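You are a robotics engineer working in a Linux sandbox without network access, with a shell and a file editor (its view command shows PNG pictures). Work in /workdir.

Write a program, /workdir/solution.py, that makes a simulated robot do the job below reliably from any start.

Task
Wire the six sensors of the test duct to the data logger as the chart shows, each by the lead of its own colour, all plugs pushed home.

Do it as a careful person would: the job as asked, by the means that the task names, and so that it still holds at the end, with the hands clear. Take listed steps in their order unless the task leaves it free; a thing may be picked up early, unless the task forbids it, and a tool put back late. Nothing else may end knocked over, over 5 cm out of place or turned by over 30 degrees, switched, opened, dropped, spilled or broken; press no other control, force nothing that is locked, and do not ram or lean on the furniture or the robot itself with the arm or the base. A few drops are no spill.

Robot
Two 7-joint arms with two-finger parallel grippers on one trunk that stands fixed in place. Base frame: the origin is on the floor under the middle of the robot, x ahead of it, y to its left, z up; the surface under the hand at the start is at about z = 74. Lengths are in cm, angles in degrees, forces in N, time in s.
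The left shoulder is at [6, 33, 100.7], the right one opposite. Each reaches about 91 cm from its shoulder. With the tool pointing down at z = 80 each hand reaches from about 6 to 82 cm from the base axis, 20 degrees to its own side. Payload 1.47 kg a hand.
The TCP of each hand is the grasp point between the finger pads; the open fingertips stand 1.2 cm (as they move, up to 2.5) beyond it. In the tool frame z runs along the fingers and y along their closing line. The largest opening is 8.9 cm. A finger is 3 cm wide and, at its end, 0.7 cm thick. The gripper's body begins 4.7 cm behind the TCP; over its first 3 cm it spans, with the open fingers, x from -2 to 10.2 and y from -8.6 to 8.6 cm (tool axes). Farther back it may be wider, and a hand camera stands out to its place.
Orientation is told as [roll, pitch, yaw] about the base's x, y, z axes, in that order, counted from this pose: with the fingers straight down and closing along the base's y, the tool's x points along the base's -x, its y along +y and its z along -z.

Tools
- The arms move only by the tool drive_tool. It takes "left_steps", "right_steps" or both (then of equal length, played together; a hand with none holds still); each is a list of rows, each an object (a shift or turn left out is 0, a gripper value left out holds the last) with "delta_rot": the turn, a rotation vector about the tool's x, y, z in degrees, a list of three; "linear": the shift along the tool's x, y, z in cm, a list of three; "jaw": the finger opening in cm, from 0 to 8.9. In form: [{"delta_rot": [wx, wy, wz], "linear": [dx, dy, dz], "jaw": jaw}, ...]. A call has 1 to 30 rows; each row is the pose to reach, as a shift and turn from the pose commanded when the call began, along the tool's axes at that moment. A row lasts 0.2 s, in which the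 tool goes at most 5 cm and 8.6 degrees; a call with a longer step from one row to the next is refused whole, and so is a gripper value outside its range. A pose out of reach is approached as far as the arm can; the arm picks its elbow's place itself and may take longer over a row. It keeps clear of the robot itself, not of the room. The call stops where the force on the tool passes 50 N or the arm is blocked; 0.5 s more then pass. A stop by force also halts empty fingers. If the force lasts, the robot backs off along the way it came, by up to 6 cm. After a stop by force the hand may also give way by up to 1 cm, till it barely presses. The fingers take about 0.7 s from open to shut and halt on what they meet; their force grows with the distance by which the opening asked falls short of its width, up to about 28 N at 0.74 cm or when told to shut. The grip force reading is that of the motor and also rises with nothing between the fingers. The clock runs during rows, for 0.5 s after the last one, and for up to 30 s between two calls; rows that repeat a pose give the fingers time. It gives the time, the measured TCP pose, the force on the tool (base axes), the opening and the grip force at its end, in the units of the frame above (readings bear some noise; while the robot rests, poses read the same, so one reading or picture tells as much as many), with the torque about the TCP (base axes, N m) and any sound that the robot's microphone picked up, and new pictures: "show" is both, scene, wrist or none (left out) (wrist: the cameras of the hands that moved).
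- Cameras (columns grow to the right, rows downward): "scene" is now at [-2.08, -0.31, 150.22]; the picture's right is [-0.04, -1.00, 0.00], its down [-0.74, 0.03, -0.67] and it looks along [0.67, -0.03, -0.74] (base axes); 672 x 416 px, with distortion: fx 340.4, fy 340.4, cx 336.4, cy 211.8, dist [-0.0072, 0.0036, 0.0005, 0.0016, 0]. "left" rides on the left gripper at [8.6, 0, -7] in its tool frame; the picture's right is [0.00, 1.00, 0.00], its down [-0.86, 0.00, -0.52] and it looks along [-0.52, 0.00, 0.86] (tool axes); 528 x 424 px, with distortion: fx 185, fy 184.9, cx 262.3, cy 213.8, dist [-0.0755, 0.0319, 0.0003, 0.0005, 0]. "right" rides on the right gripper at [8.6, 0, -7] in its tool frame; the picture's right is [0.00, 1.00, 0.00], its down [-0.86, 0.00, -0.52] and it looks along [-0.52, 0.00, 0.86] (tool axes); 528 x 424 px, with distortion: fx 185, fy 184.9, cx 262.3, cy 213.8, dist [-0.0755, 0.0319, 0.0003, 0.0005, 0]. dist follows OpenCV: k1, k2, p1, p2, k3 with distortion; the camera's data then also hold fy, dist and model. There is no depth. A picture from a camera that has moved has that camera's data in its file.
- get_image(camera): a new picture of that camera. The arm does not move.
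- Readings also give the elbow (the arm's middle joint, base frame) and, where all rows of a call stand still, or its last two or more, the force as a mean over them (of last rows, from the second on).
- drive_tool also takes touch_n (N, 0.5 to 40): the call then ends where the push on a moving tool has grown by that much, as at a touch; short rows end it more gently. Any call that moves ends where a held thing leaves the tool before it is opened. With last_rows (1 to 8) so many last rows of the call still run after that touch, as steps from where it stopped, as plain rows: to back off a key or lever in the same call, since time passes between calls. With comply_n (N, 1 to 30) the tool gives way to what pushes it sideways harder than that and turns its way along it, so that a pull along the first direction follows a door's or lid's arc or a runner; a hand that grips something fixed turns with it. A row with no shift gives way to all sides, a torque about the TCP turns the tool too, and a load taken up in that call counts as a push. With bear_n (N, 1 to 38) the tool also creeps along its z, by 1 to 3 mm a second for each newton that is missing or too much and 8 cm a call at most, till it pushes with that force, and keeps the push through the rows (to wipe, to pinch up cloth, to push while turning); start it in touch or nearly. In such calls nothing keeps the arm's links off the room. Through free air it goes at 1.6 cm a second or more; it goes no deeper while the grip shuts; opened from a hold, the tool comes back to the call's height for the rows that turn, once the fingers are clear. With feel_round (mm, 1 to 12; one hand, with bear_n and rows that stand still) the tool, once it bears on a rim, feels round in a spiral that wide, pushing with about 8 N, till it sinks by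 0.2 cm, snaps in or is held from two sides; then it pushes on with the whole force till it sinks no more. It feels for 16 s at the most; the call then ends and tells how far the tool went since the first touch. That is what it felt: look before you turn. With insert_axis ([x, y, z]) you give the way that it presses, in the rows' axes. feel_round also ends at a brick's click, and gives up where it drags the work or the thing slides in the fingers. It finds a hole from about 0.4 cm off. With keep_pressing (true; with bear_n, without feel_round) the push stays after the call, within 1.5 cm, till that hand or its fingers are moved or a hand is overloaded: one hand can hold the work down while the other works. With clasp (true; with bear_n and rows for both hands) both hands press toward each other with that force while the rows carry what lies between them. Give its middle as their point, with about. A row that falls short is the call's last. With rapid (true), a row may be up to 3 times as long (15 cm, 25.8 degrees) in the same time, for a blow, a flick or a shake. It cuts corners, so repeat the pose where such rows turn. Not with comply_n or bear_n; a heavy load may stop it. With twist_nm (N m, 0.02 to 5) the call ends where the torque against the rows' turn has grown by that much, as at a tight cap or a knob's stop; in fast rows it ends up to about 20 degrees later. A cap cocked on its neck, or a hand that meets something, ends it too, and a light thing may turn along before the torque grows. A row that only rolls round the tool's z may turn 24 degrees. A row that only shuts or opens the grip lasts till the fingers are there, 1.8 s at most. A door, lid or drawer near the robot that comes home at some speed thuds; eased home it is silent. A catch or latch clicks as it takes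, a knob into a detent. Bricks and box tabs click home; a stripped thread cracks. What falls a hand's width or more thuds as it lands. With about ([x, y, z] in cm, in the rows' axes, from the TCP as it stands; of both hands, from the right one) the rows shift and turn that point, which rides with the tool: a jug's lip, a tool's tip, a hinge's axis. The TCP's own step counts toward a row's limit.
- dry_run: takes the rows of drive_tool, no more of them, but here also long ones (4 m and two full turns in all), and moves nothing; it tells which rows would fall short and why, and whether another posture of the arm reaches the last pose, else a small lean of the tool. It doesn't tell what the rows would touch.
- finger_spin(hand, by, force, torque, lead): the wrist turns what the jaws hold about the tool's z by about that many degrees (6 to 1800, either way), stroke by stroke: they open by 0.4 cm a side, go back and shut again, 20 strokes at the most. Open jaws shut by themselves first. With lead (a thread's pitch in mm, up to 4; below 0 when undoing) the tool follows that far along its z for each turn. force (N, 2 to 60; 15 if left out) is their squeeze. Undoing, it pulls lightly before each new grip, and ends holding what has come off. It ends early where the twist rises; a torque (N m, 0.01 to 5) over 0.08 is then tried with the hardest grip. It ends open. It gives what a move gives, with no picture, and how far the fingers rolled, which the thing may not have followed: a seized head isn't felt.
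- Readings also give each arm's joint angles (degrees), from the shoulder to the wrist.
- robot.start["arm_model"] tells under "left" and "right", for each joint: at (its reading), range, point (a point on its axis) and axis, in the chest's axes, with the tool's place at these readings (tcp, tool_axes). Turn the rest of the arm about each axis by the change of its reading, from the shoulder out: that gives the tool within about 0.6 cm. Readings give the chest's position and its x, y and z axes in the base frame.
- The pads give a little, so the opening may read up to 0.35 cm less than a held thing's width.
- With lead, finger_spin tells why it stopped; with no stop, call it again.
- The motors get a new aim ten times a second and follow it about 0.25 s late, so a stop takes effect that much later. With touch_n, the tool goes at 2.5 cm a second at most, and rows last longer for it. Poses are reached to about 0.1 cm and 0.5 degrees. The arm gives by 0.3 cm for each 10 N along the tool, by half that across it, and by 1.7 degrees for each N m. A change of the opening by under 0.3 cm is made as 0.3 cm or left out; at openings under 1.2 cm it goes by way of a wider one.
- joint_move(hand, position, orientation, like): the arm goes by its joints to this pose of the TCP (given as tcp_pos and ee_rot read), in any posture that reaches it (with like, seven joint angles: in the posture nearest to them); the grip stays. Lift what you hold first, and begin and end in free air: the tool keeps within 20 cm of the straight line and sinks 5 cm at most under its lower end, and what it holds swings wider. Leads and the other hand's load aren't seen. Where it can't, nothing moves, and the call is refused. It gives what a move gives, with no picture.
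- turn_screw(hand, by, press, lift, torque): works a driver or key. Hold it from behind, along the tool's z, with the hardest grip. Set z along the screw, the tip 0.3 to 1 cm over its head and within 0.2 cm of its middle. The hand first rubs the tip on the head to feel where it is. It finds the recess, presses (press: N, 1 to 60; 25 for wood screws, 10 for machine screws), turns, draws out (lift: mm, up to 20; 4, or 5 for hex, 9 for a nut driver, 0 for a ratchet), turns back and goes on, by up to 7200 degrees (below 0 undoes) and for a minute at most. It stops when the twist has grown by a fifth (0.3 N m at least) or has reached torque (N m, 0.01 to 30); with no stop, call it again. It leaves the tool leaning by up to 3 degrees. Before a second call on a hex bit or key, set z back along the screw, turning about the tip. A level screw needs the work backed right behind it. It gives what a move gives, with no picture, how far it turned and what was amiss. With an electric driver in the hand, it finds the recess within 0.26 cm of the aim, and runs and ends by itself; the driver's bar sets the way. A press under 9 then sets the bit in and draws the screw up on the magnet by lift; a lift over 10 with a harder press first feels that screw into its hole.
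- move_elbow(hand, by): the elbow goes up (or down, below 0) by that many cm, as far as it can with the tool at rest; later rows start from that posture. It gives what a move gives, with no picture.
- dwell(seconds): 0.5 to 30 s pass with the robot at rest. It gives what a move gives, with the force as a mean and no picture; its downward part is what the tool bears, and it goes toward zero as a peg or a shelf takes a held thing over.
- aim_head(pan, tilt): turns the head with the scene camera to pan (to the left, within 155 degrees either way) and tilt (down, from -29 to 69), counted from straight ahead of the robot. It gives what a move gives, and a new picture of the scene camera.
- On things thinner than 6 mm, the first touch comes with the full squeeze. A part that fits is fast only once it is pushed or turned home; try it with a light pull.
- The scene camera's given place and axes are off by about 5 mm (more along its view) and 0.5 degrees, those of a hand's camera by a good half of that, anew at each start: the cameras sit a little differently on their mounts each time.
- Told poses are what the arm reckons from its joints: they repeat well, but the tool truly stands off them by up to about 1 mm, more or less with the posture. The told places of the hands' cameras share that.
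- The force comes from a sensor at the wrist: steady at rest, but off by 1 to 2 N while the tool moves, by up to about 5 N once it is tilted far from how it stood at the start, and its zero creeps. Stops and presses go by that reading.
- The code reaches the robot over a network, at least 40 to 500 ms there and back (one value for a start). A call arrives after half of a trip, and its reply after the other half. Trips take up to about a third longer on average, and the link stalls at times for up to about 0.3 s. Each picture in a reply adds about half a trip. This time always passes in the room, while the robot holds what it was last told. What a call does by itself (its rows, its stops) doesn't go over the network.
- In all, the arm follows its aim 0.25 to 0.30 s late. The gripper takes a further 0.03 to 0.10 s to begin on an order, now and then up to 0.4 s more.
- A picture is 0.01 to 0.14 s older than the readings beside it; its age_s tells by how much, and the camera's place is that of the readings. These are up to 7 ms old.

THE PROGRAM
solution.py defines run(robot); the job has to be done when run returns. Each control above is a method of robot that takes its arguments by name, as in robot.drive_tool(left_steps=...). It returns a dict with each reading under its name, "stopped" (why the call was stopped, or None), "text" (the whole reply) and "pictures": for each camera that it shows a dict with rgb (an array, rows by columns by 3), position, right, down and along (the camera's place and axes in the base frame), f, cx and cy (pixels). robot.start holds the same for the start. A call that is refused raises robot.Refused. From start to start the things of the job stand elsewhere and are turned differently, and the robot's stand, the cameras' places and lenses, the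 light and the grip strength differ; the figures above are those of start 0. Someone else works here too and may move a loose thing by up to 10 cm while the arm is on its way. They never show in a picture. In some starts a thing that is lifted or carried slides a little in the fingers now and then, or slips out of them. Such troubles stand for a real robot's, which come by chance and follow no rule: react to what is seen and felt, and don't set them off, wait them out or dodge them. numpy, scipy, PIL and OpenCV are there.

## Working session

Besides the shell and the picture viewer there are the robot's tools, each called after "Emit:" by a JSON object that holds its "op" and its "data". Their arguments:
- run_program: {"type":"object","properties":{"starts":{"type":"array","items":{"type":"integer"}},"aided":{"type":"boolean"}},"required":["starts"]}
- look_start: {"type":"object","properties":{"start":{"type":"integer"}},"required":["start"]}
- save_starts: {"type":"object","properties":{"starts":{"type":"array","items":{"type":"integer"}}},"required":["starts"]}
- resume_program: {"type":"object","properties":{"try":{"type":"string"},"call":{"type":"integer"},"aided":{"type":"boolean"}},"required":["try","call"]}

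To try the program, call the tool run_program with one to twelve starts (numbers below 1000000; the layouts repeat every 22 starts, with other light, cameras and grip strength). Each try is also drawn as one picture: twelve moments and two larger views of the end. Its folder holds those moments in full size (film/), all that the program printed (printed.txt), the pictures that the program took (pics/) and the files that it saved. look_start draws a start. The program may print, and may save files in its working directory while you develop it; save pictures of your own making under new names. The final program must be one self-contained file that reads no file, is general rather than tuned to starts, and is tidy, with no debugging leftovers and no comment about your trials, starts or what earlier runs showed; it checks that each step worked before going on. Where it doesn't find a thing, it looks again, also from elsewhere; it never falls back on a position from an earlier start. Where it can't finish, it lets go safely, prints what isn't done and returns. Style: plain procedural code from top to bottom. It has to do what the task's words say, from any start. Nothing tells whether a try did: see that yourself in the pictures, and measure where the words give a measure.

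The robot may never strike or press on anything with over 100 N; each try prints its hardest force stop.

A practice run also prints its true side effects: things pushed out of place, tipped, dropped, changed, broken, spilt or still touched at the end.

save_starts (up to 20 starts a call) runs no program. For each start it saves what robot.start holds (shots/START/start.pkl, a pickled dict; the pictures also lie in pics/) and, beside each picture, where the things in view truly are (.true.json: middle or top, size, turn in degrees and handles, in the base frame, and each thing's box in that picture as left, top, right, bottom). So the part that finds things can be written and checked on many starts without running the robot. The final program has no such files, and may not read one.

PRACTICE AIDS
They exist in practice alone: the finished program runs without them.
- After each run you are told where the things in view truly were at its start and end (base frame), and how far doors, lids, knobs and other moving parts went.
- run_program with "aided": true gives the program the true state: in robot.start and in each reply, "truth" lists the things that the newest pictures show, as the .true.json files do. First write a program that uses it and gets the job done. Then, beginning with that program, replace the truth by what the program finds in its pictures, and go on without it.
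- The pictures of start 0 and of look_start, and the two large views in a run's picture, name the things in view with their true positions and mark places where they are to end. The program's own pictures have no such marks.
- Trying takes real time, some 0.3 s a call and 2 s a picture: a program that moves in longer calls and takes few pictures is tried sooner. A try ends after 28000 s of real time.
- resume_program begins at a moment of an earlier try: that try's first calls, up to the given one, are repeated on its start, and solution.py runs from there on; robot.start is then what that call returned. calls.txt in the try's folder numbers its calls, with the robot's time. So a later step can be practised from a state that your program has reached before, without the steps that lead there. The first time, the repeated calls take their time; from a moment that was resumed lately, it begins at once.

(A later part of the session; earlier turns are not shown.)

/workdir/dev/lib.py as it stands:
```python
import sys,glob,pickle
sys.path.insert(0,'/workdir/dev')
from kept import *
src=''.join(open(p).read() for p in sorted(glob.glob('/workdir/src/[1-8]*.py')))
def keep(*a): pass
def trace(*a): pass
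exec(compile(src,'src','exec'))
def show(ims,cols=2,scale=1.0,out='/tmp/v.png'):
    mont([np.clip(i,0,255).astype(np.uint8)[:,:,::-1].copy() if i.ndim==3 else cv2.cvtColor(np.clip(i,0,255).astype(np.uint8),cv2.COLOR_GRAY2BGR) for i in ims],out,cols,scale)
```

```bash
cd /workdir; cat src/80_check.py src/90_run.py src/05_dev.py; cat dev/build.py
```

```text
# ---------------------------------------------------------------- checking the sockets

def seated_gap(cam, rig, end):
    """How far the plug in this socket is from home, or None if the picture shows no such plug there."""
    home = rig_to_base(rig, [SEATED_DEPTH - PIN_TIP, SOCKET_LEFT[end['socket']], 0])
    view = bench_view(cam, rig, home, (20, 20), 0.1, JAW, SOCKET_HEIGHT)
    gaps = np.arange(-0.4, 1.9, 0.05)
    poses = np.array([np.r_[home[:2] - gap * heading(rig[3])[:2], rig[3]] for gap in gaps])
    scores = plug_scores(view, end['colour'], poses)
    print('  check', end['colour'], end['socket'], round(gaps[scores.argmax()], 2), round(scores.max(), 2))  # DEV
    return gaps[scores.argmax()] if scores.max() > 0.8 else None


def inspect(robot, world):
    """Look down on every socket and note how far its plug is from home."""
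    stations = {'left': (SOCKET_LEFT[1:3].mean(), SOCKET_LEFT[5:7].mean()),
                'right': (SOCKET_LEFT[CHANNELS + 1], SOCKET_LEFT[CHANNELS + 4])}
    for hand in HANDS:
        rig, cams = world['rig'][hand], []
        for left in stations[hand]:
            move(robot, world, {hand: [rig_pose(rig, -4, left, TRAVEL_HEIGHT, 0, -12)]}, jaw=JAW, rest=1, show='wrist')
            cams.append(camera(look(robot, world, hand), world['mount'][hand]))
        for end in world['ends']:
            if own_hand(end['socket']) == hand:
                nearest = np.abs(np.array(stations[hand]) - SOCKET_LEFT[end['socket']]).argmin()
                end['gap'] = seated_gap(cams[nearest], rig, end)
        park(robot, world, [hand])


def reseat(robot, world, end):
    """Grip a plug that sits in its socket without having snapped in, and push it home. Tells whether it is."""
    hand = own_hand(end['socket'])
    rig, style = world['rig'][hand], socket_style(robot, world, hand, end['socket'])
    if style is None:
        return False
    spare = rig_to_base(rig, [-14, SOCKET_LEFT[end['socket']], 0])
    grip = {**style, 'from': bench_pose(rig, spare, [rig[3], 0, style['pitch']], JAW)}
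    pose = socket_pose(rig, end['socket'], grip, SEATED_DEPTH - end['gap'], (world['aside'][hand], 0))
    home = False
    if not move(robot, world, {hand: [backed(pose, 11), backed(pose, 4)]}, jaw=JAW) \
            and feel_down(robot, world, hand, pose, 0) < 0.4:
        set_jaw(robot, world, hand, 0)
        home = holding(world, hand) and (push_home(robot, world, hand) or end['gap'] < PROUD)
        if not home:
            withdraw(robot, world, hand, grip)
    let_go(robot, world, hand)
    park(robot, world, [hand])
    return home


def check_sockets(robot, world):
    """Tells whether every plug is seen to be home; puts right, or marks as open, those that aren't."""
    inspect(robot, world)
    doubtful = [end for end in world['ends'] if not end['done'] or end['gap'] is None or end['gap'] > PROUD]
    for end in doubtful:
        end['done'] = end['gap'] is not None and reseat(robot, world, end)
    return not doubtful


# ---------------------------------------------------------------- the job

def own_hand(socket):
    return 'left' if socket < CHANNELS else 'right'


def belief(world, plug):
    """A sighting's score, less for each time that a closer look found no such plug at that place."""
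    return plug['score'] - 0.5 * sum(other['colour'] == plug['colour']
                                     and np.linalg.norm(other['pose'][:2] - plug['pose'][:2]) < 4
                                     for other in world['phantoms'])


def pair_up(world, plugs):
    """Give each open connection one of the plugs seen: of two loose ends, the left one goes to the logger."""
    rig, pairs = world['rig']['left'], []
    for colour in COLOURS:
        ends = [end for end in world['ends'] if end['colour'] == colour and not end['done']]
        seen = sorted((plug for plug in plugs if plug['colour'] == colour and belief(world, plug) > 0.5),
                      key=lambda plug: -belief(world, plug))[:len(ends)]
        for plug in seen:
            plug['depth'], plug['left'], _ = base_to_rig(rig, np.r_[plug['pose'][:2], rig[2]])
        if len(seen) < len(ends) and seen and seen[0]['left'] < -5:
            ends = ends[1:]
        pairs += zip(ends, sorted(seen, key=lambda plug: -plug['left']))
    return [(end, plug) for end, plug in pairs if end['tries'] < 9]


def next_pair(world, pairs):
    """Work outward from the rig, and don't fill a socket over a plug that still lies under it."""
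    def cost(pair):
        end, plug = pair
        covered = [other['depth'] > -11 and abs(other['left'] - SOCKET_LEFT[end['socket']]) < 5
                   for _, other in pairs if other is not plug]
        return -plug['depth'] + 12 * sum(covered) + 10 * end['tries'] + 30 * (belief(world, plug) < 0.9)
    return min(pairs, key=cost)


def open_colours(world):
    return sorted({end['colour'] for end in world['ends'] if not end['done']})


def loose_plugs(robot, world):
    """The loose plugs of the leads not yet connected, as the head sees them."""
    rig = world['rig']['left']
    cam = camera(look(robot, world, 'scene'))
    cam['position'] = cam['position'] - world['head_error']
    view = bench_view(cam, rig, rig_to_base(rig, [-13, -5, 0]), (48, 140), 0.2)
    return loose_in_view(world, view, open_colours(world), 0.65)


def search_bench(robot, world):
    """The loose plugs of the leads not yet connected, as the hands' cameras see them on a sweep over the bench."""
    plugs = []
    for hand, stations in (('left', (40, 20, 0)), ('right', (-52, -34, -16))):
        rig = world['rig'][hand]
        for left in stations:
            move(robot, world, {hand: [rig_pose(rig, -11, left, TRAVEL_HEIGHT + 4, 0, 5)]}, jaw=JAW, rest=1, show='wrist')
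            cam = camera(look(robot, world, hand), world['mount'][hand])
            view = bench_view(cam, rig, rig_to_base(rig, [-16, left, 0]), (40, 32), 0.1, JAW)
            plugs += loose_in_view(world, view, open_colours(world), 0.95)
        park(robot, world, [hand])
    return distinct(plugs, 4.0)


def connect(robot, world, end, plug):
    """Take this plug to its socket. Tells whether it has snapped in."""
    for hand in sorted(HANDS, key=lambda hand: hand != own_hand(end['socket'])):
        style = socket_style(robot, world, hand, end['socket'])
        above = hover_pose(world, hand, plug['pose'])
        if style and in_reach(robot, world, hand, [above, backed(above, -14)]):
            break
    else:
        return False
    grip = pick_up(robot, world, hand, plug, style)
    done = bool(grip) and plug_in(robot, world, hand, end['socket'], grip)
    park(robot, world, [hand])
    return done


def connect_loose_plugs(robot, world):
    """Plug in one loose end after another, looking anew each time, since the leads drag each other along."""
    while open_colours(world):
        pairs = pair_up(world, loose_plugs(robot, world)) or pair_up(world, search_bench(robot, world))
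        if not pairs:
            return
        end, plug = next_pair(world, pairs)
        print('NEXT', round(world['reply']['time']), end['colour'], end['socket'], plug['pose'].round(1), round(plug['score'], 2), len(pairs))  # DEV
        end['tries'] += 1
        end['done'] = connect(robot, world, end, plug)


def wire(robot, world):
    if not survey_rig(robot, world):
        print('Nothing is wired: the logger and the sensors were not found.')
        return
    world['ends'] = read_wiring(robot, world)
    park(robot, world, ['right'])
    if not world['ends']:
        print('Nothing is wired: the chart could not be read.')
        return
    for _ in range(3):
        connect_loose_plugs(robot, world)
        if check_sockets(robot, world):
            print('All six leads are plugged home at both ends.')
            return


def run(robot):
    world = {'reply': robot.start, 'pose': {hand: np.zeros(6) for hand in HANDS}, 'rig': {}, 'mount': {},
             'aside': {hand: 0.0 for hand in HANDS}, 'styles': {}, 'phantoms': [], 'ends': []}
    for hand in HANDS:
        adopt_measured(world, hand)
    try:
        wire(robot, world)
    except robot.Refused as refusal:
        print(f'The job is broken off, since the robot refused a move: {refusal}')
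        for hand in HANDS:
            adopt_measured(world, hand)
            let_go(robot, world, hand)
    for end in world['ends']:
        if not end['done']:
            place = f"logger channel {end['socket'] + 1}" if end['socket'] < CHANNELS else 'its sensor'
            print(f"Not done: the {end['colour']} lead is not plugged home at {place}.")
    summary(world)  # DEV
np.set_printoptions(suppress=True)
import pickle as _pickle, os as _os
_KEPT = []
import builtins as _b
def print(*a):
    with open('log.txt', 'a') as f:
        _b.print(*a, file=f)
def summary(world):
    _b.print('DONE', sum(e['done'] for e in world['ends']), 'tries', sum(e['tries'] for e in world['ends']), 'gaps', [e.get('gap') if e.get('gap') is None else round(float(e['gap']), 2) for e in world['ends']])
def keep(world, name, picture):
    n = len(_KEPT); _KEPT.append(name)
    with open('kept_%03d.pkl' % n, 'wb') as f:
        _pickle.dump({'name': name, 'picture': picture, 'reply': {k: v for k, v in world['reply'].items() if k != 'pictures'},
                      'world': {k: v for k, v in world.items() if k not in ('reply',)}}, f)
    print('  [pic %d %s]' % (n, name))
def trace(world, poses, last):
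    r = world['reply']
    for h, p in poses.items():
        q = p[last - 1]
        d, a = pose_error(world, h, q)
        print('    %.1f %s' % (r['time'], h[0]), ' '.join('%.2f' % v for v in q[:3]), ' '.join('%.0f' % v for v in q[3:]), 'err', ' '.join('%.2f' % v for v in measured(world, h)[0] - q[:3]), '%.1f' % a,
              'F', r[h + '_ft_force'].tolist() if hasattr(r[h + '_ft_force'], 'tolist') else r[h + '_ft_force'], 'w', r[h + '_gripper_width'], 'j', [round(v) for v in r[h + '_joint angles']], (r['stopped'] or '')[:90],
              *[l for l in r['text'].split('\n') if not l.startswith(('left_', 'right_', 'time', 'chest', 'head', 'stopped', 'left joints', 'right joints'))])
import sys, glob, re
final='final' in sys.argv
main=[a for a in sys.argv[1:] if a.endswith('.py')]
parts=sorted(glob.glob('/workdir/src/[1-8]*.py'))+(main or ['/workdir/src/90_run.py'])
text=''.join(open(p).read() for p in parts)
if final: text=''.join(l for l in text.splitlines(True) if not l.rstrip().endswith('# DEV'))
else: text+='\n\n'+open('/workdir/src/05_dev.py').read()
open('/workdir/solution.py','w').write(text)
```

```bash
cd /workdir; cat src/30_rig.py src/40_chart.py; cat dev/log.py; cat dev/v.py
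```

```text
# ---------------------------------------------------------------- finding the logger and the sensors

CAP_FRONT = 1.1         # the caps' coloured fronts make the rig seem this much nearer to the head


def find_rig_roughly(picture):
    """Fit the row of coloured sensor caps and the logger's blue lid to the head camera's picture."""
    cam = camera(picture)
    rgb = cv2.GaussianBlur(cam['rgb'].astype(np.float32), (0, 0), 0.7)
    vivid = chroma(rgb) / (rgb.max(-1) + 40)
    blue = np.clip((rgb[..., 2] - rgb[..., 0]) / (rgb.max(-1) + 40), 0, 0.3)
    bright = rgb.max(-1) / np.percentile(rgb.max(-1), 90)
    sensors = SOCKET_LEFT[CHANNELS:]
    caps = np.array([[[depth, left + side, SENSOR_TOP] for depth in (0.7, 2.7) for side in (-1.2, 0, 1.2)]
                     for left in sensors])
    gaps = np.array([[0.7, left - 3, SENSOR_TOP] for left in np.r_[sensors[0] + 6, sensors]])
    lid = np.array([[depth, left, LOGGER_TOP] for depth in (1.5, 5) for left in np.linspace(-1.5, 31, 8)])
    beside = np.array([[3, 34.5, LOGGER_TOP], [-2, 5, LOGGER_TOP], [-2, 15, LOGGER_TOP], [-2, 25, LOGGER_TOP]])

    def score(places, yaw):
        def at(image, points):
            pixels = project(cam, places[:, None] + points.reshape(-1, 3) @ turned(yaw).T)
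            return (sample(image, pixels) * in_picture(cam, pixels)).reshape((-1,) + points.shape[:-1])
        colours = np.sort(at(vivid, caps).mean(2), 1)[:, 1:].mean(1)
        return (colours - at(vivid, gaps).mean(1) + at(blue, lid).mean(1) - at(blue, beside).mean(1)
                + 0.3 * (at(bright, caps).mean(2).min(1) - at(bright, gaps).mean(1)))

    best, value = np.array([68.0, 0.0, BENCH_Z, 0.0]), 0.0
    for span, cell, yaws in ((30, 1.0, np.arange(-20, 21, 2.5)), (1.5, 0.2, np.arange(-3, 3.1, 0.5))):
        places = plane_points(best[:3] - [span * 0.7, span, 0], [1, 0, 0], [0, 1, 0],
                              1.4 * span, 2 * span, cell).reshape(-1, 3)
        yaws = yaws + best[3]
        scores = np.array([score(places, yaw) for yaw in yaws])
        turn, place = np.unravel_index(scores.argmax(), scores.shape)
        best, value = np.r_[places[place], yaws[turn]], scores.max()
    print('rough', best.round(2), round(float(value), 2))  # DEV
    return best if value > 0.45 else None


def socket_points(rig):
    return rig_to_base(rig, [[0, left, SOCKET_HEIGHT] for left in SOCKET_LEFT])


def hidden_by_hand(cam, points, jaw):
    """Whether the hand's own fingers or body may stand between its camera and these points."""
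    q = (points - cam['position']) @ cam['axes']
    x, y = q[..., 0] / np.maximum(q[..., 2], 1e-3), q[..., 1] / np.maximum(q[..., 2], 1e-3)
    outer = np.interp(y, [0.1, 0.42, 0.5, 0.8, 1.0], [0.12, 0.22, 0.33, 0.75, 1.1]) + 0.075 * jaw
    inner = np.interp(y, [0.1, 0.4, 0.9], [0.036, 0.042, 0.05]) * jaw - 0.05
    return (y > 0.72) | ((y > 0.07) & (np.abs(x) < outer) & (np.abs(x) > inner))


HOLE_CELL = 0.05


def hole_map(cam, rig):
    """How much each spot of the panels' plane looks like a small dark hole."""
    points = rig_to_base(rig, plane_points(np.array([0, 34, SOCKET_HEIGHT + 3]), [0, -1, 0], [0, 0, -1],
                                           78, 6, HOLE_CELL))
    image, seen = rectify(cam, points)
    grey = cv2.GaussianBlur(image.mean(-1), (0, 0), 0.14 / HOLE_CELL)
    ring = [np.roll(grey, (round(11 * np.sin(a)), round(11 * np.cos(a))), (0, 1))
            for a in np.arange(12) * np.pi / 6]
    ring = np.sort(ring, 0)
    holes = np.clip((ring[1:5].mean(0) - grey) / (ring.mean(0) + 10), 0, 1)
    return points, grey, holes * cv2.erode(seen.astype(np.uint8), np.ones((25, 25), np.uint8))


def find_holes(cam, rig, jaw, reach):
    """Pixels of the sockets' holes, by socket number, looked for within reach (cm) of where rig has them."""
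    points, grey, holes = hole_map(cam, rig)
    sockets = socket_points(rig)
    sight = sockets - cam['position']
    distance = np.linalg.norm(sight, axis=1)
    usable = (in_picture(cam, project(cam, sockets), 12) & ~hidden_by_hand(cam, sockets, jaw)
              & (sight @ heading(rig[3]) > 0.4 * distance) & (distance < 36))
    numbers = np.flatnonzero(usable)
    if len(numbers) < 2:
        return {}
    columns = (34 - SOCKET_LEFT[numbers]) / HOLE_CELL
    middle, offsets = columns.mean(), columns - columns.mean()
    wide = cv2.GaussianBlur(cv2.dilate(holes, np.ones((5, 5), np.uint8)), (0, 0), 1.5)
    span = np.arange(-reach, reach + 0.01, 0.1)
    shifts = np.stack(np.meshgrid(span / HOLE_CELL, span[np.abs(span) < 1.6] / HOLE_CELL), -1).reshape(-1, 1, 2)
    best = (0.0, None)
    for scale in 1 + np.linspace(-0.05, 0.05, 13) * reach:
        for slope in np.linspace(-0.02, 0.02, 7) * reach:
            spots = shifts + np.stack([middle + scale * offsets, 3 / HOLE_CELL + slope * offsets], -1)
            scores = sample(wide, spots).mean(1)
            if scores.max() > best[0]:
                best = (scores.max(), spots[scores.argmax()])
    if best[0] < 0.12:
        return {}
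    found = {}
    for number, (column, row) in zip(numbers, np.round(best[1]).astype(int)):
        if not (16 <= column < holes.shape[1] - 16 and 16 <= row < holes.shape[0] - 16):
            continue
        window = holes[row - 5:row + 6, column - 5:column + 6]
        if window.max() < max(0.12, 0.4 * best[0]):
            continue
        down, across = np.unravel_index(window.argmax(), window.shape)
        row, column = row + down - 5, column + across - 5
        patch = grey[row - 8:row + 9, column - 8:column + 9]
        weight = np.clip(patch.min() + 0.55 * (np.percentile(patch, 70) - patch.min()) - patch, 0, None)
        spot = np.tensordot(weight, points[row - 8:row + 9, column - 8:column + 9], 2) / weight.sum()
        found[number] = project(cam, spot)
    return found


def find_finger_gap(pictures):
    """A point midway between the nearly shut fingers, and the column where the first picture shows it."""
    middle = np.array([-1.5, 0.0, 1.1])
    spots = plane_points(middle - [0, 1.2, 0.8], [0, 1, 0], [0, 0, 1], 2.4, 1.6, 0.03)
    offsets = []
    for picture in pictures:
        place, axes = picture['tool']
        profile = rectify(camera(picture), place + spots @ axes.T)[0].mean((0, 2))
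        dark = np.percentile(profile, 25)
        weight = np.clip(profile - dark - 0.4 * (profile.max() - dark), 1e-6, None)
        offsets.append(weight @ spots[0, :, 1] / weight.sum())
    place, axes = pictures[0]['tool']
    seen = place + axes @ (middle + [0, np.median(offsets), 0])
    return place + axes @ middle, project(camera(pictures[0]), seen)[0]


def fit_rig(pictures, sightings, gap, rig, mount):
    """The rig's pose and the camera's seat on its mount that best explain the holes and the gap seen."""
    def misfit(x):
        errors = [(project(camera(picture, x[4:]), socket_points(x[:4])[list(holes)])
                   - np.array(list(holes.values()))).ravel() / 0.25
                  for picture, holes in zip(pictures, sightings) if holes]
        errors = np.concatenate(errors)
        errors = np.sign(errors) * np.sqrt(2 * (np.sqrt(1 + errors ** 2) - 1))
        return np.r_[errors, x[4:] / [0.25, 0.25, 0.5, 0.3, 0.3, 0.3], (x[2] - BENCH_Z) / 0.05,
                     (project(camera(pictures[0], x[4:]), gap[0])[0] - gap[1]) / 0.15]
    fit = least_squares(misfit, np.r_[rig, mount])
    return fit.x[:4], fit.x[4:], float(np.sqrt(np.mean(fit.fun[:-8] ** 2)))


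def calibrate(pictures, rig, jaw):
    """The rig as one arm reckons it and that arm's camera mount, or None if too few holes show."""
    mount, gap = np.zeros(6), find_finger_gap(pictures)
    sightings = []
    for picture in pictures:
        sightings.append(find_holes(camera(picture, mount), rig, jaw, 1.2 if any(sightings) else 2.4))
        if any(sightings):
            rig, mount, _ = fit_rig(pictures, sightings, gap, rig, mount)
    sightings = [find_holes(camera(picture, mount), rig, jaw, 0.4) for picture in pictures]
    if sum(len(holes) >= 2 for holes in sightings) < 3:
        return None
    rig, mount, misfit = fit_rig(pictures, sightings, gap, rig, mount)
    print('calibrated', rig.round(2), mount.round(2), [len(s) for s in sightings], round(misfit, 2))  # DEV
    return (rig, mount) if misfit < 1.9 else None


def survey_rig(robot, world):
    """Find the rig from the head, then fix it for each arm with that hand's camera."""
    park(robot, world, HANDS)
    rough = find_rig_roughly(look(robot, world, 'scene'))
    for pan in (0, 20, -20):
        if rough is None:
            world['reply'] = robot.aim_head(pan=pan, tilt=48)
            rough = find_rig_roughly(look(robot, world, 'scene'))
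    if rough is None:
        return False
    middle = {'left': SOCKET_LEFT[:CHANNELS].mean(), 'right': SOCKET_LEFT[CHANNELS:].mean() + 2}
    views = [(-12, 0, 17, 12, -25), (-9, 0, 14, 55, -10), (-6, -4, 11.5, 12, -10), (-7, 5, 11.5, 25, -12)]
    for aside in (0.0, 2.0, -3.0):
        hands = [hand for hand in HANDS if hand not in world['rig']]
        pictures = {hand: [] for hand in hands}
        for depth, out, height, yaw, pitch in views * bool(hands):
            move(robot, world, {hand: [rig_pose(rough, depth, middle[hand] + (out + aside) * SIDE[hand], height,
                                                yaw * SIDE[hand], pitch)] for hand in hands},
                 jaw=0.5, rest=2, show='wrist')
            for hand in hands:
                pictures[hand].append(look(robot, world, hand))
        for hand in hands:
            found = calibrate(pictures[hand], rough, 0.5)
            if found:
                world['rig'][hand], world['mount'][hand] = found
    park(robot, world, ['left'])
    if len(world['rig']) < len(HANDS):
        return False
    world['head_error'] = (rough - world['rig']['left'])[:3] + CAP_FRONT * heading(rough[3])
    return True


# ---------------------------------------------------------------- reading the chart

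GLYPHS = '''
..+##+. .+###+. .+###+. ..####. +#####+ .+###+. +#####+ .+###+.
.+###+. +##+##+ +#####+ .+####. +##+++. +#####+ ++####+ +#####+
.+###+. ##+.+## +#+++#+ .+####. +#+.... +#+.+#+ ...+##+ +#++##+
..+##+. ##+.+## .+..+#+ .+#+##. +#+.... +#+..+. ...+##. +#+.+#+
...##+. ....+## ...+##+ .#++##. +#####. +#+++.. ...+#+. +#####.
...##+. ...+##+ ...###. +#++##. +##+##+ +#####. ...##+. .#####.
...##+. ..+##+. ...+##+ +#..##. ....+## +##+##+ ..+##.. +##+##+
...##+. .+##+.. .+..+#+ ##++##. ....+## +#+.+#+ ..##+.. +#+.+#+
...##+. +##+... +#+.+#+ ######+ ++..+## +#+.+#+ ..##+.. +#+.+#+
...##+. ###.... +#+.+#+ +#####+ ##+.+## +#++##+ .+##... +#+++#+
...##+. ###++++ +#####+ ...+##+ +##+##+ +#####+ .+##... +#####+
...##+. ####### .#####. ....++. .+###+. .+###+. .+#+... .+###+.
'''


def digit_templates():
    """The digits 1 to 8 as the chart prints them, at ten pixels a centimetre."""
    lines = [line.split() for line in GLYPHS.strip().split('\n')]
    inks = [np.array([['.+#'.index(mark) for mark in line[k]] for line in lines], np.float32) for k in range(CHANNELS)]
    return [cv2.GaussianBlur(np.pad(cv2.resize(ink, (15, 26)), 3), (0, 0), 0.9) for ink in inks]


def name_colours(samples):
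    """The names of six colour samples, one of each colour, or None if they aren't that."""
    palest = (chroma(samples) / (samples.max(-1) + 1)).argmin()
    balanced = samples / (samples[palest] + 1)
    hues = hue_of(balanced)
    names = ['white'] * len(samples)
    for k, (name, (low, high)) in zip([k for k in np.argsort(hues) if k != palest], HUES.items()):
        if not low - 8 < hues[k] < high + 8 or chroma(balanced[k]) < 0.2 * balanced[k].max():
            return None
        names[k] = name
    return names


def read_chart(cam, rig):
    """The channel for each colour, from the chart that leans behind the duct; None unless all rows are clear."""
    slope = np.array([np.sin(np.radians(19.6)), 0, np.cos(np.radians(19.6))])
    corner = np.array([19.6, 20, 15.4]) + 26 * slope
    image = rectify(cam, rig_to_base(rig, plane_points(corner, [0, -1, 0], -slope, 46, 32, 0.1)))[0]
    matches = np.array([cv2.dilate(cv2.matchTemplate(-image.mean(-1), digit, cv2.TM_CCOEFF_NORMED), np.ones((5, 5)))
                        for digit in digit_templates()])
    rows = np.round(38.5 * np.arange(len(COLOURS))).astype(int)
    any_digit = matches.max(0)[:, 320:]
    column_fit = sum(any_digit[row + 20:row + 90] for row in rows)
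    top, column = np.unravel_index(column_fit.argmax(), column_fit.shape) + np.array([20, 0])
    fits = matches[:, top + rows, 320 + column].T
    swatches = np.array([np.median(image[top + row + 9:top + row + 23, column + 28:column + 52], (0, 1)) for row in rows])
    names, channels, ranked = name_colours(swatches), fits.argmax(1) + 1, np.sort(fits, 1)
    print('chart', names, channels, ranked[:, -1].round(2), (ranked[:, -1] - ranked[:, -2]).round(2))  # DEV
    clear = ranked[:, -1].min() > 0.7 and (ranked[:, -1] - ranked[:, -2]).min() > 0.015
    return dict(zip(names, channels)) if names and clear and len(set(channels)) == len(rows) else None


def read_caps(cam, rig):
    """The colour of each sensor, from left to right."""
    spots = [[[depth, left + side, SENSOR_TOP] for depth in (1.0, 1.8, 2.6) for side in (-0.8, 0, 0.8)]
             for left in SOCKET_LEFT[CHANNELS:]]
    pixels = project(cam, rig_to_base(rig, spots))
    return name_colours(np.median(sample(cam['rgb'], pixels), 1)) if in_picture(cam, pixels).all() else None


def read_wiring(robot, world):
    """The twelve connections to be made, each a colour and a socket; none if they can't be read."""
    rig, channels, caps = world['rig']['right'], None, None
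    path = [rig_pose(rig, -8, -17, 24, -10, -20)]
    for view in ((2, -17, 30, -10, -33), (0, -15, 33, -5, -40), (4, -19, 28, -10, -28), (-3, -18, 26, -10, -36)):
        move(robot, world, {'right': path + [rig_pose(rig, *view)]}, jaw=8.9, rest=2, show='wrist')
        cam, path = camera(look(robot, world, 'right'), world['mount']['right']), []
        channels, caps = channels or read_chart(cam, rig), caps or read_caps(cam, rig)
        if channels and caps:
            return [{'colour': colour, 'socket': socket, 'done': False, 'tries': 0}
                    for k, colour in enumerate(caps) for socket in (channels[colour] - 1, CHANNELS + k)]
    return []
# condensed log; only attempts that weren't plain are shown in full
import sys,re
t=open('/workdir/runs/%s/log.txt'%sys.argv[1]).read(); W=int(sys.argv[2]) if len(sys.argv)>2 else 600
blocks=re.split(r'(?m)^(?=NEXT)',t)
for b in blocks[1:]:
    L=[l for l in b.split('\n') if l and not l.startswith('    ')]
    odd=[l for l in b.split('\n') if l.startswith('    ') and 'stopped' in l and 'force on the tool changed' not in l and 'the force on the t' not in l[-40:]]
    s=' '.join(L)
    if s.count('locate')==2 and s.count('probe')==1 and 'seated' in s and not odd:
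        print(' '.join(L[0].split()[1:4]),end='; '); continue
    s=re.sub(r'\[pic (\d+) \w+\]',r'#\1',s); s=re.sub(r' +',' ',s)
    s=re.sub(r'push \[[^]]*\] \[ ?([-\d.]+)[^]]*\] (\w)\w+',r'P\1\2',s); s=re.sub(r'locate \w+ ','L',s); s=re.sub(r'check \w+ \d+ [-\d.]+ [-\d.]+ ?','',s)
    s=re.sub(r'grasp \[ ?\S+ +\S+ +\S+ +(\S+) +(\S+) +(\S+) *\]',r'G(\2 \3)',s); s=re.sub(r'(width \S+) \[[^]]*\]',r'\1',s)
    s=re.sub(r'probe \[([^]]*)\] (\S+) \[ ?(\S+)[^]]*\]',r'pr(\1)\2/\3',s); s=s.replace('crowded False','').replace('crowded True','C').replace('beside','b').replace('touched','t')
    s=re.sub(r'(\d+\.\d)\d(?=[,\]])',r'\1',s); s=re.sub(r'posture \w+ \[[^]]*\] None','posture',s); s=re.sub(r'(face \S+) \[[^]]*\]',r'\1',s)
    print('\n'+re.sub(' +',' ',s)[:W], *[o[o.index('stopped'):][:90] for o in odd[:2]])
print()
# usage: v.py RUN x y size n1 n2 ...  rectified views of kept pictures around a place (robot's view: ahead is up)
import sys; sys.path.insert(0,'/workdir/dev')
from lib import *
run=sys.argv[1]; x,y,size=map(float,sys.argv[2:5]); ims=[]
for n in sys.argv[5:]:
    k=K(run,int(n)); w=k['world']; cam=camera(k['picture'],w['mount'].get(k['name'],np.zeros(6)))
    im,seen=rectify(cam,plane_points(np.array([x+size/2,y+size/2,74.74]),[0,-1,0],[-1,0,0],size,size,size/400))
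    im=(im*seen[...,None]).astype(np.uint8).copy(); cv2.putText(im,n,(5,20),0,0.6,(255,0,255),2); ims.append(im)
show(ims,3)
```

```bash
cd /workdir; python3 dev/build.py; python3 -c "import ast;ast.parse(open('solution.py').read())"; wc -l solution.py
```

```text
1242 solution.py
```

Emit:
{"op": "run_program", "data": {"starts": [2,20,14,3], "aided": true}}

```text
start 2: the program ran to its end; ended at 487 s after 305 calls; force stops 0; side effects: none; picture: runs/012_start2/film.png
truly, at the start (base frame, cm): red lead middle [48.3, 2.9, 74.3]; red plug middle [46.5, 38.7, 74.7], turned -177.0 degrees; red plug middle [50.2, -32.8, 74.7], turned 3.0 degrees; yellow lead middle [61.0, 3.6, 74.4]; yellow plug middle [54.3, 38.9, 74.7], turned 10.0 degrees; yellow plug middle [68.2, -31.7, 74.7], turned -178.0 degrees; green lead middle [41.0, -7.1, 74.3]; green plug middle [42.1, 30.3, 74.7], turned 178.0 degrees; green plug middle [39.9, -44.5, 74.7], turned -2.0 degrees; blue lead middle [67.4, -6.6, 74.4]; blue plug middle [68.5, 28.8, 74.7], turned -2.0 degrees; blue plug middle [64.6, -41.7, 74.7], turned -175.0 degrees; white lead middle [50.4, -7.2, 74.3]; white plug middle [54.8, 28.3, 74.7], turned 157.0 degrees; white plug middle [52.2, -43.7, 74.7], turned 4.0 degrees; orange lead middle [60.9, -7.9, 74.3]
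truly, at the end (base frame, cm): red lead middle [52.0, 5.0, 75.9]; red plug middle [69.5, 20.9, 79.0], turned -89.0 degrees; red plug middle [69.5, -9.0, 79.0], turned -92.0 degrees; yellow lead middle [54.2, 6.5, 75.7]; yellow plug middle [69.5, 29.3, 79.0], turned -89.0 degrees; yellow plug middle [69.5, -15.0, 79.0], turned -91.0 degrees; green lead middle [51.0, -6.3, 76.0]; green plug middle [69.5, 8.3, 79.0], turned -86.0 degrees; green plug middle [69.4, -21.0, 78.9], turned -95.0 degrees; blue lead middle [54.9, -7.6, 75.9]; blue plug middle [69.5, 16.7, 79.0], turned -86.0 degrees; blue plug middle [69.5, -27.0, 79.0], turned -92.0 degrees; white lead middle [52.3, -14.8, 75.8]; white plug middle [69.4, -0.1, 79.0], turned 87.0 degrees; white plug middle [69.5, -33.0, 79.0], turned -90.0 degrees; orange lead middle [55.7, -13.5, 75.7]
DONE 12 tries 12 gaps [-0.05, -0.25, -0.05, -0.25, -0.0, -0.2, -0.0, -0.05, 0.15, -0.05, -0.05, -0.05]

start 20: the program ran to its end; ended at 630 s after 349 calls; force stops 0; side effects: none; picture: runs/012_start20/film.png
truly, at the start (base frame, cm): red lead middle [57.5, -20.6, 74.3]; red plug middle [55.6, 15.1, 74.7], turned -177.0 degrees; red plug middle [59.5, -56.3, 74.7], turned 3.0 degrees; yellow lead middle [66.7, -2.1, 74.4]; yellow plug middle [63.0, 34.1, 74.7], turned 5.0 degrees; yellow plug middle [68.8, -38.5, 74.7], turned -176.0 degrees; green lead middle [45.5, -0.2, 74.4]; green plug middle [48.9, 37.0, 74.7], turned -179.0 degrees; green plug middle [43.1, -37.5, 74.7], turned -4.0 degrees; blue lead middle [52.2, -11.7, 74.3]; blue plug middle [51.3, 24.1, 74.7], turned 0.0 degrees; blue plug middle [52.9, -47.4, 74.7], turned -1.0 degrees; white lead middle [47.4, 0.8, 74.3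]; white plug middle [43.3, 36.0, 74.7], turned -12.0 degrees; white plug middle [51.2, -35.1, 74.7], turned -176.0 degrees; orange lead middle [65.2, -10.1, 74.3]
truly, at the end (base frame, cm): red lead middle [55.0, -4.5, 75.7]; red plug middle [69.3, 15.9, 78.9], turned 84.0 degrees; red plug middle [69.4, -14.0, 79.0], turned -89.0 degrees; yellow lead middle [54.7, 1.1, 75.6]; yellow plug middle [69.5, 24.3, 79.0], turned -88.0 degrees; yellow plug middle [69.5, -20.0, 79.0], turned 92.0 degrees; green lead middle [51.6, -13.8, 76.2]; green plug middle [69.4, 3.3, 79.0], turned 89.0 degrees; green plug middle [69.4, -26.0, 79.0], turned 89.0 degrees; blue lead middle [54.2, -10.6, 75.8]; blue plug middle [69.4, 11.7, 79.0], turned -90.0 degrees; blue plug middle [69.5, -32.0, 79.0], turned -92.0 degrees; white lead middle [52.3, -18.9, 75.9]; white plug middle [69.4, -5.1, 79.0], turned -90.0 degrees; white plug middle [69.4, -38.0, 79.0], turned -93.0 degrees; orange lead middle [60.7, -16.7, 75.9]
DONE 12 tries 12 gaps [0.2, -0.0, -0.05, -0.05, -0.0, -0.1, 0.05, -0.2, 0.05, -0.0, -0.05, -0.05]

start 14: the program ran to its end; ended at 482 s after 307 calls; force stops 0; side effects: none; picture: runs/012_start14/film.png
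truly, at the start (base frame, cm): red lead middle [52.7, -10.8, 74.4]; red plug middle [55.6, 24.6, 74.7], turned -173.0 degrees; red plug middle [48.5, -46.1, 74.7], turned 0.0 degrees; yellow lead middle [66.2, -23.1, 74.4]; yellow plug middle [62.3, 12.8, 74.7], turned 178.0 degrees; yellow plug middle [69.3, -59.2, 74.7], turned 5.0 degrees; green lead middle [43.1, -8.1, 74.3]; green plug middle [42.2, 29.3, 74.7], turned -178.0 degrees; green plug middle [44.0, -45.5, 74.7], turned 1.0 degrees; blue lead middle [51.4, -15.9, 74.3]; blue plug middle [49.8, 18.4, 74.7], turned -19.0 degrees; blue plug middle [53.4, -51.1, 74.7], turned -177.0 degrees; white lead middle [49.0, -22.5, 74.3]; white plug middle [53.1, 12.0, 74.7], turned -25.0 degrees; white plug middle [49.8, -58.4, 74.7], turned 174.0 degrees; orange lead middle [62.9, -20.2, 74.3]
truly, at the end (base frame, cm): red lead middle [53.7, -12.9, 75.8]; red plug middle [69.5, 5.9, 79.0], turned 88.0 degrees; red plug middle [69.4, -24.0, 78.9], turned 97.0 degrees; yellow lead middle [56.1, -10.9, 75.9]; yellow plug middle [69.5, 14.3, 79.0], turned -90.0 degrees; yellow plug middle [69.4, -30.0, 79.0], turned 92.0 degrees; green lead middle [51.1, -20.9, 75.9]; green plug middle [69.5, -6.7, 79.0], turned -90.0 degrees; green plug middle [69.4, -36.0, 79.0], turned -138.0 degrees; blue lead middle [54.0, -19.6, 76.1]; blue plug middle [69.4, 1.7, 79.0], turned -87.0 degrees; blue plug middle [69.4, -42.0, 79.0], turned -90.0 degrees; white lead middle [53.8, -28.3, 75.9]; white plug middle [69.4, -15.1, 79.0], turned -90.0 degrees; white plug middle [69.5, -48.0, 79.0], turned -90.0 degrees; orange lead middle [62.8, -27.7, 75.7]
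DONE 12 tries 13 gaps [-0.1, 0.05, -0.15, 0.05, -0.1, 0.1, 0.05, 0.05, 0.05, -0.05, -0.1, -0.05]

start 3: the program ran to its end; ended at 597 s after 290 calls; force stops 0; side effects: none; picture: runs/012_start3/film.png
truly, at the start (base frame, cm): red lead middle [54.5, 6.1, 74.5]; red plug middle [48.7, 41.2, 74.7], turned 6.0 degrees; red plug middle [55.6, -29.0, 74.7], turned 172.0 degrees; yellow lead middle [65.1, 4.8, 74.3]; yellow plug middle [62.4, 41.3, 74.7], turned -176.0 degrees; yellow plug middle [67.8, -31.6, 74.7], turned 4.0 degrees; green lead middle [46.9, -7.9, 74.4]; green plug middle [48.1, 28.8, 74.7], turned -11.0 degrees; green plug middle [45.8, -44.8, 74.7], turned 178.0 degrees; blue lead middle [52.5, -4.4, 74.3]; blue plug middle [51.2, 31.0, 74.7], turned 17.0 degrees; blue plug middle [50.0, -40.0, 74.7], turned 174.0 degrees; white lead middle [47.8, 11.6, 74.6]; white plug middle [54.0, 46.9, 74.7], turned 161.0 degrees; white plug middle [44.4, -24.4, 74.7], turned 2.0 degrees; orange lead middle [58.2, -0.7, 74.3]
truly, at the end (base frame, cm): red lead middle [52.5, 8.5, 75.8]; red plug middle [69.5, 25.9, 79.0], turned -90.0 degrees; red plug middle [69.4, -4.0, 79.0], turned -92.0 degrees; yellow lead middle [55.1, 10.6, 75.6]; yellow plug middle [69.4, 34.3, 79.0], turned -89.0 degrees; yellow plug middle [69.5, -10.0, 79.0], turned -92.0 degrees; green lead middle [51.5, -4.2, 76.0]; green plug middle [69.3, 13.3, 79.0], turned -89.0 degrees; green plug middle [69.5, -16.0, 79.0], turned -91.0 degrees; blue lead middle [54.3, -0.8, 75.9]; blue plug middle [69.5, 21.7, 79.0], turned -88.0 degrees; blue plug middle [69.5, -22.0, 79.0], turned -89.0 degrees; white lead middle [52.8, -7.5, 76.3]; white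 plug middle [69.5, 4.9, 79.0], turned 89.0 degrees; white plug middle [69.5, -28.0, 79.0], turned 90.0 degrees; orange lead middle [54.5, -9.2, 75.6]
DONE 12 tries 12 gaps [-0.1, -0.05, -0.0, -0.1, 0.1, -0.1, -0.05, -0.05, -0.0, -0.05, -0.0, -0.0]
```

```bash
cd /workdir; for s in 2 20 14 3; do echo "== $s"; python3 dev/log.py 012_start$s 1200; done
```

```text
== 2

NEXT 35 blue 3 [68.9 28.4 80.5] 1.13 12 #11 L[([68.5, 27.8, 88.5], 1.66)] rake [68.4 23.4 88.5] -0.7 4.0 [-5.2 0.1 -0. ] #12 L[([63.7, 28.1, 98.5], 1.68)] #13 L[([63.7, 28.3, 98.0], 1.81)] G(-5. -5.) b 0.32 tow 0.01 [ 64.5 21.5 76.8 103.5 -14. 0. ] [ 0.44342823 -2.96704759 0. ] pinched 0.09 0.36 #14 L[([63.8, 25.1, 103.0], 1.78)] #15 L[([63.8, 25.3, 103.0], 1.8)] G(-5. -5.) b 0.247 nudge [0.62 3. ] -1.6 0.73 #16 L[([63.5, 25.2, 104.5], 1.75)] #17 L[([63.5, 25.3, 104.5], 1.81)] G(-5. -5.) b 0.2 t 0.34 C width 1.41 #18 face 0.21 True pr(0. 0.)0.31/-8.6 P-13.F P-14.4T seated left 3 [ 1.06 -0.05 0.0] #19

NEXT 115 yellow 9 [ 67.9 -31.1 -85. ] 1.2 11 #20 L[([68.0, -30.9, -90.0], 1.81)] rake [ 68. -26.5 -85. ] -1.0 4.0 [-5.2 -0.2 -0. ] #21 L[([63.5, -31.4, -96.5], 1.76)] #22 L[([63.5, -31.5, -95.0], 1.83)] G(5. -5.) b 0.206 tow 0.15 [ 63.7 -26.8 76.8 -96.5 10. 0. ] [-9.30417568 3.66501227 0. ] pinched 0.37 0.27 #23 L[([53.8, -28.4, -113.0], 1.9)] #24 L[([53.8, -28.4, -111.5], 1.88)] G(0. -5.) b 0.001 t 0.03 width 1.41 #25 face 0.09 True pr(0. 0.)0.37/-8.1 P-12.6F P-15.9T seated right 9 [1.03 0.04 0.0] #26
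177 blue 11; 205 orange 6; 237 orange 13; 264 white 7; 292 yellow 0; 322 white 12; 351 red 8; 381 red 2; 409 green 5; 440 green 10; 
== 20

NEXT 38 yellow 9 [ 68.2 -38. -82. ] 1.15 12 #11 L[([68.7, -37.5, -86.5], 1.74)] rake [ 68.4 -33.1 -86.5] -0.6 4.5 [-5.7 -0.2 -0. ] #12 L[([63.7, -37.6, -90.0], 1.76)] #13 L[([63.6, -37.7, -91.5], 1.87)] G(5. -5.) b 0.15 tow 0.13 [ 63.6 -33. 76.6 -90. 5. 0. ] [0. 3. 0.] pinched 0.55 0.23 #14 L[([63.8, -35.3, -99.5], 1.79)] #15 L[([63.8, -35.3, -100.0], 1.84)] G(5. -5.) b 0.256 nudge [3.01 0.5] 2.8 0.76 #16 L[([62.2, -35.1, -113.0], 1.79)] #17 L[([62.2, -35.2, -113.0], 1.83)] G(0. -5.) b 0.171 t 0.3 C width 1.4 #18 face 0.09 True pr(0. 0.)0.4/-8. P-9.3T seated right 9 [1. 0.08 0.0] #19

NEXT 127 orange 6 [65.7 26.4 83.5] 1.21 11 #20 L[([66.4, 26.6, 88.5], 1.89)] rake [66.3 22.1 88.5] -2.9 2.0 [-3.2 0. -0. ] #21 L[([63.8, 26.7, 96.5], 1.76)] #22 L[([63.7, 26.8, 96.5], 1.82)] G(-5. -5.) b 0.208 tow 0.17 [ 64. 22.1 76.7 96.5 -10. 0. ] [-7.94857485 -0.90562571 0. ] pinched 0.46 0.2 #23 L[([56.2, 26.0, 103.0], 1.86)] #24 L[([56.1, 26.1, 103.0], 1.84)] G(0. -5.) b 0.0 t 0.04 width 1.4 #25 face 0.19 True pr(0. 0.)0.26/-10.3 P-17.7F P-16.3T seated left 6 [ 1.03 -0. 0.0] #26
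198 yellow 0; 
NEXT 232 orange 13 [ 59.7 -46.7 -80. ] 1.24 9 #31 L[([60.2, -46.2, -83.5], 1.69)] #32 L[([60.2, -46.3, -83.5], 1.78)] G(0. -5.) b 0.325 tow 0.06 [ 59.2 -35.7 76.5 -93.5 0. 0. ] [1.86754391 2.34782447 0. ] pinched 0.12 0.4 #33 L[([60.9, -43.9, -91.5], 1.72)] #34 L[([60.9, -44.1, -91.5], 1.8)] G(0. -5.) b 0.151 nudge [0.01 0.3] 0 0.63 #35 L[([63.0, -43.8, -81.5], 1.76)] #36 L[([62.9, -43.9, -82.0], 1.88)] G(0. -5.) b 0.0 t 0.13 width 1.4 #37 face 0.22 True pr(0.05 0. )0.31/-10.3 P-13.4T seated right 13 [0.96 0.05 0.0] #38
296 red 8; 328 blue 11; 
NEXT 363 red 2 [50.8 17.2 82. ] 1.53 6 #47 L[([51.7, 17.6, 86.5], 1.91)] #48 L[([51.8, 17.7, 85.0], 1.88)] G(0. -5.) b 0.31 tow 0.24 [51. 2. 76.4 76.5 0. 0. ] [ 7.58658924 -2.53843725 0. ] pinched 0.47 0.36 #49 L[([52.6, 13.6, 126.0], 1.86)] #50 L[([52.3, 13.9, 124.5], 1.56)] G(0. -5.) b 0.137 nudge [0.37 0.3] 0 0.7 #51 L[([53.7, 14.9, 116.5], 1.77)] #52 L[([53.6, 15.2, 115.0], 1.7)] G(0. -5.) b 0.172 t 0.42 C width 1.4 #53 face 0.32 True pr(-0.02 0. )-0.01/-18.2 pr(-0.02 0.36)-0.03/-18.5 pr(-0.02 -0.36)0.31/-9.6 P-18.4F P-17.T seated left 2 [ 1.11 0.01 -0.5] posture #54
447 white 12; 478 blue 3; 510 green 5; 544 white 7; 580 green 10; 
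== 14

NEXT 36 yellow 9 [ 68.9 -58.9 -80. ] 0.93 12 #11 L[([69.2, -58.4, -85.0], 1.7)] rake [ 68.8 -54. -80. ] -0.2 4.0 [-5.2 -0.5 -0. ] #12 L[([64.9, -58.8, -85.0], 1.71)] #13 L[([64.9, -58.9, -83.5], 1.86)] G(10. -5.) b 0.0 t -0.07 width 1.45 #14 face 0.13 True pr(0. 0.)0.31/-11.7 P-20.6F P-16.7T seated right 9 [ 0.97 -0. 0.1] #15

NEXT 82 orange 6 [67.2 15.3 93.5] 0.94 11 #16 L[([67.0, 15.6, 100.0], 1.85)] rake [67.7 11.2 95. ] -1.3 3.0 [-4.2 -0.2 -0. ] #17 L[([63.4, 15.5, 101.5], 1.86)] #18 L[([63.4, 15.7, 101.5], 1.86)] G(-5. -10.) b 0.0 t 0.09 width 1.4 #19 face -0.02 True pr(0. 0.)0.32/-8.7 P-17.3F P-15.3F P-18.7T seated left 6 [ 0.88 -0. 0.0] #20
131 yellow 0; 164 red 2; 
NEXT 196 orange 13 [ 54.7 -52.7 -100. ] 1.2 8 #29 L[([54.9, -52.3, -108.0], 1.67)] #30 L[([54.8, -52.5, -106.5], 1.74)] G(0. -5.) b 0.236 tow 0.01 [ 56.3 -47.9 76.5 -103. 0. 0. ] [2.67301957 1.3619715 0. ] pinched 0.01 0.33 #31 L[([58.0, -51.2, -108.0], 1.79)] #32 L[([58.0, -51.4, -108.0], 1.84)] G(0. -5.) b 0.0 t -0.01 width 1.4 #33 face 0.19 True pr(-0. 0.)0.42/-9.3 P-12.T seated right 13 [ 1.03 -0. 0.0] #34

NEXT 239 blue 11 [ 53. -50.7 -83.5] 1.18 7 #35 L[([53.3, -50.3, -88.5], 1.84)] #36 L[([53.3, -50.4, -88.5], 1.86)] G(0. -5.) b 0.027 t 0.19 width 1.4 #37 #38 stopped in row 6 (right hand): the held thing left the tool; the commanded pose is now the
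255 white 7; 287 blue 3; 318 white 12; 346 red 8; 374 green 10; 404 blue 11; 431 green 5; 
== 3

NEXT 40 yellow 9 [ 68.1 -31.1 -80. ] 1.14 12 #11 L[([67.8, -31.0, -86.5], 1.81)] rake [ 67.5 -26.5 -81.5] -1.7 3.5 [-4.7 -0.4 -0. ] #12 L[([63.4, -31.3, -95.0], 1.85)] #13 L[([63.4, -31.3, -93.5], 1.9)] G(0. -5.) b 0.0 t 0.07 width 1.4 #14 face 0.46 True pr(0. 0.)0.28/-9.2 P-13.5T seated right 9 [ 1.04 -0.03 0.0] #15
96 yellow 0; 132 orange 13; 169 red 8; 
NEXT 208 orange 6 [54.7 32.3 83.5] 1.26 8 #28 L[([54.8, 32.3, 86.5], 1.77)] #29 L[([54.8, 32.5, 86.5], 1.79)] G(0. -5.) b 0.045 tow 0.18 [54.6 27.7 76.5 86.5 0. 0. ] [ 8.33885822 -5.51936985 0. ] pinched 0.41 0.4 #30 L[([61.4, 27.1, 85.0], 1.85)] #31 L[([61.4, 27.3, 86.5], 1.89)] G(0. -5.) b 0.18 nudge [0.02 0.4] 0 0.68 #32 L[([58.8, 27.8, 87.0], 1.84)] #33 L[([58.7, 27.9, 88.0], 1.86)] G(0. -5.) b 0.269 t 0.27 C width 1.4 #34 face 0.07 True pr(0.02 0. )0.33/-9.6 P-16.9F P-14.4T seated left 6 [0.95 0.03 0.0] #35
292 white 7; 
NEXT 329 blue 3 [51.2 30.2 92. ] 1.36 6 #40 L[([51.3, 30.3, 96.5], 1.83)] #41 L[([51.3, 30.4, 96.5], 1.79)] G(0. -5.) b 0.317 tow 0.06 [51.9 25.7 76.5 96.5 0. 0. ] [ 7.82608157 -6.22514637 0. ] pinched 0.06 0.36 #42 L[([60.6, 25.4, 67.0], 1.9)] #43 L[([60.6, 25.7, 68.5], 1.83)] G(0. -5.) b 0.0 t 0.05 width 1.4 #44 face 0.37 True pr(0.02 0. )0.23/-11. P-13.1T seated left 3 [1. 0.03 0.0] posture #45
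389 blue 11; 429 red 2; 467 green 5; 504 green 10; 542 white 12; 
```

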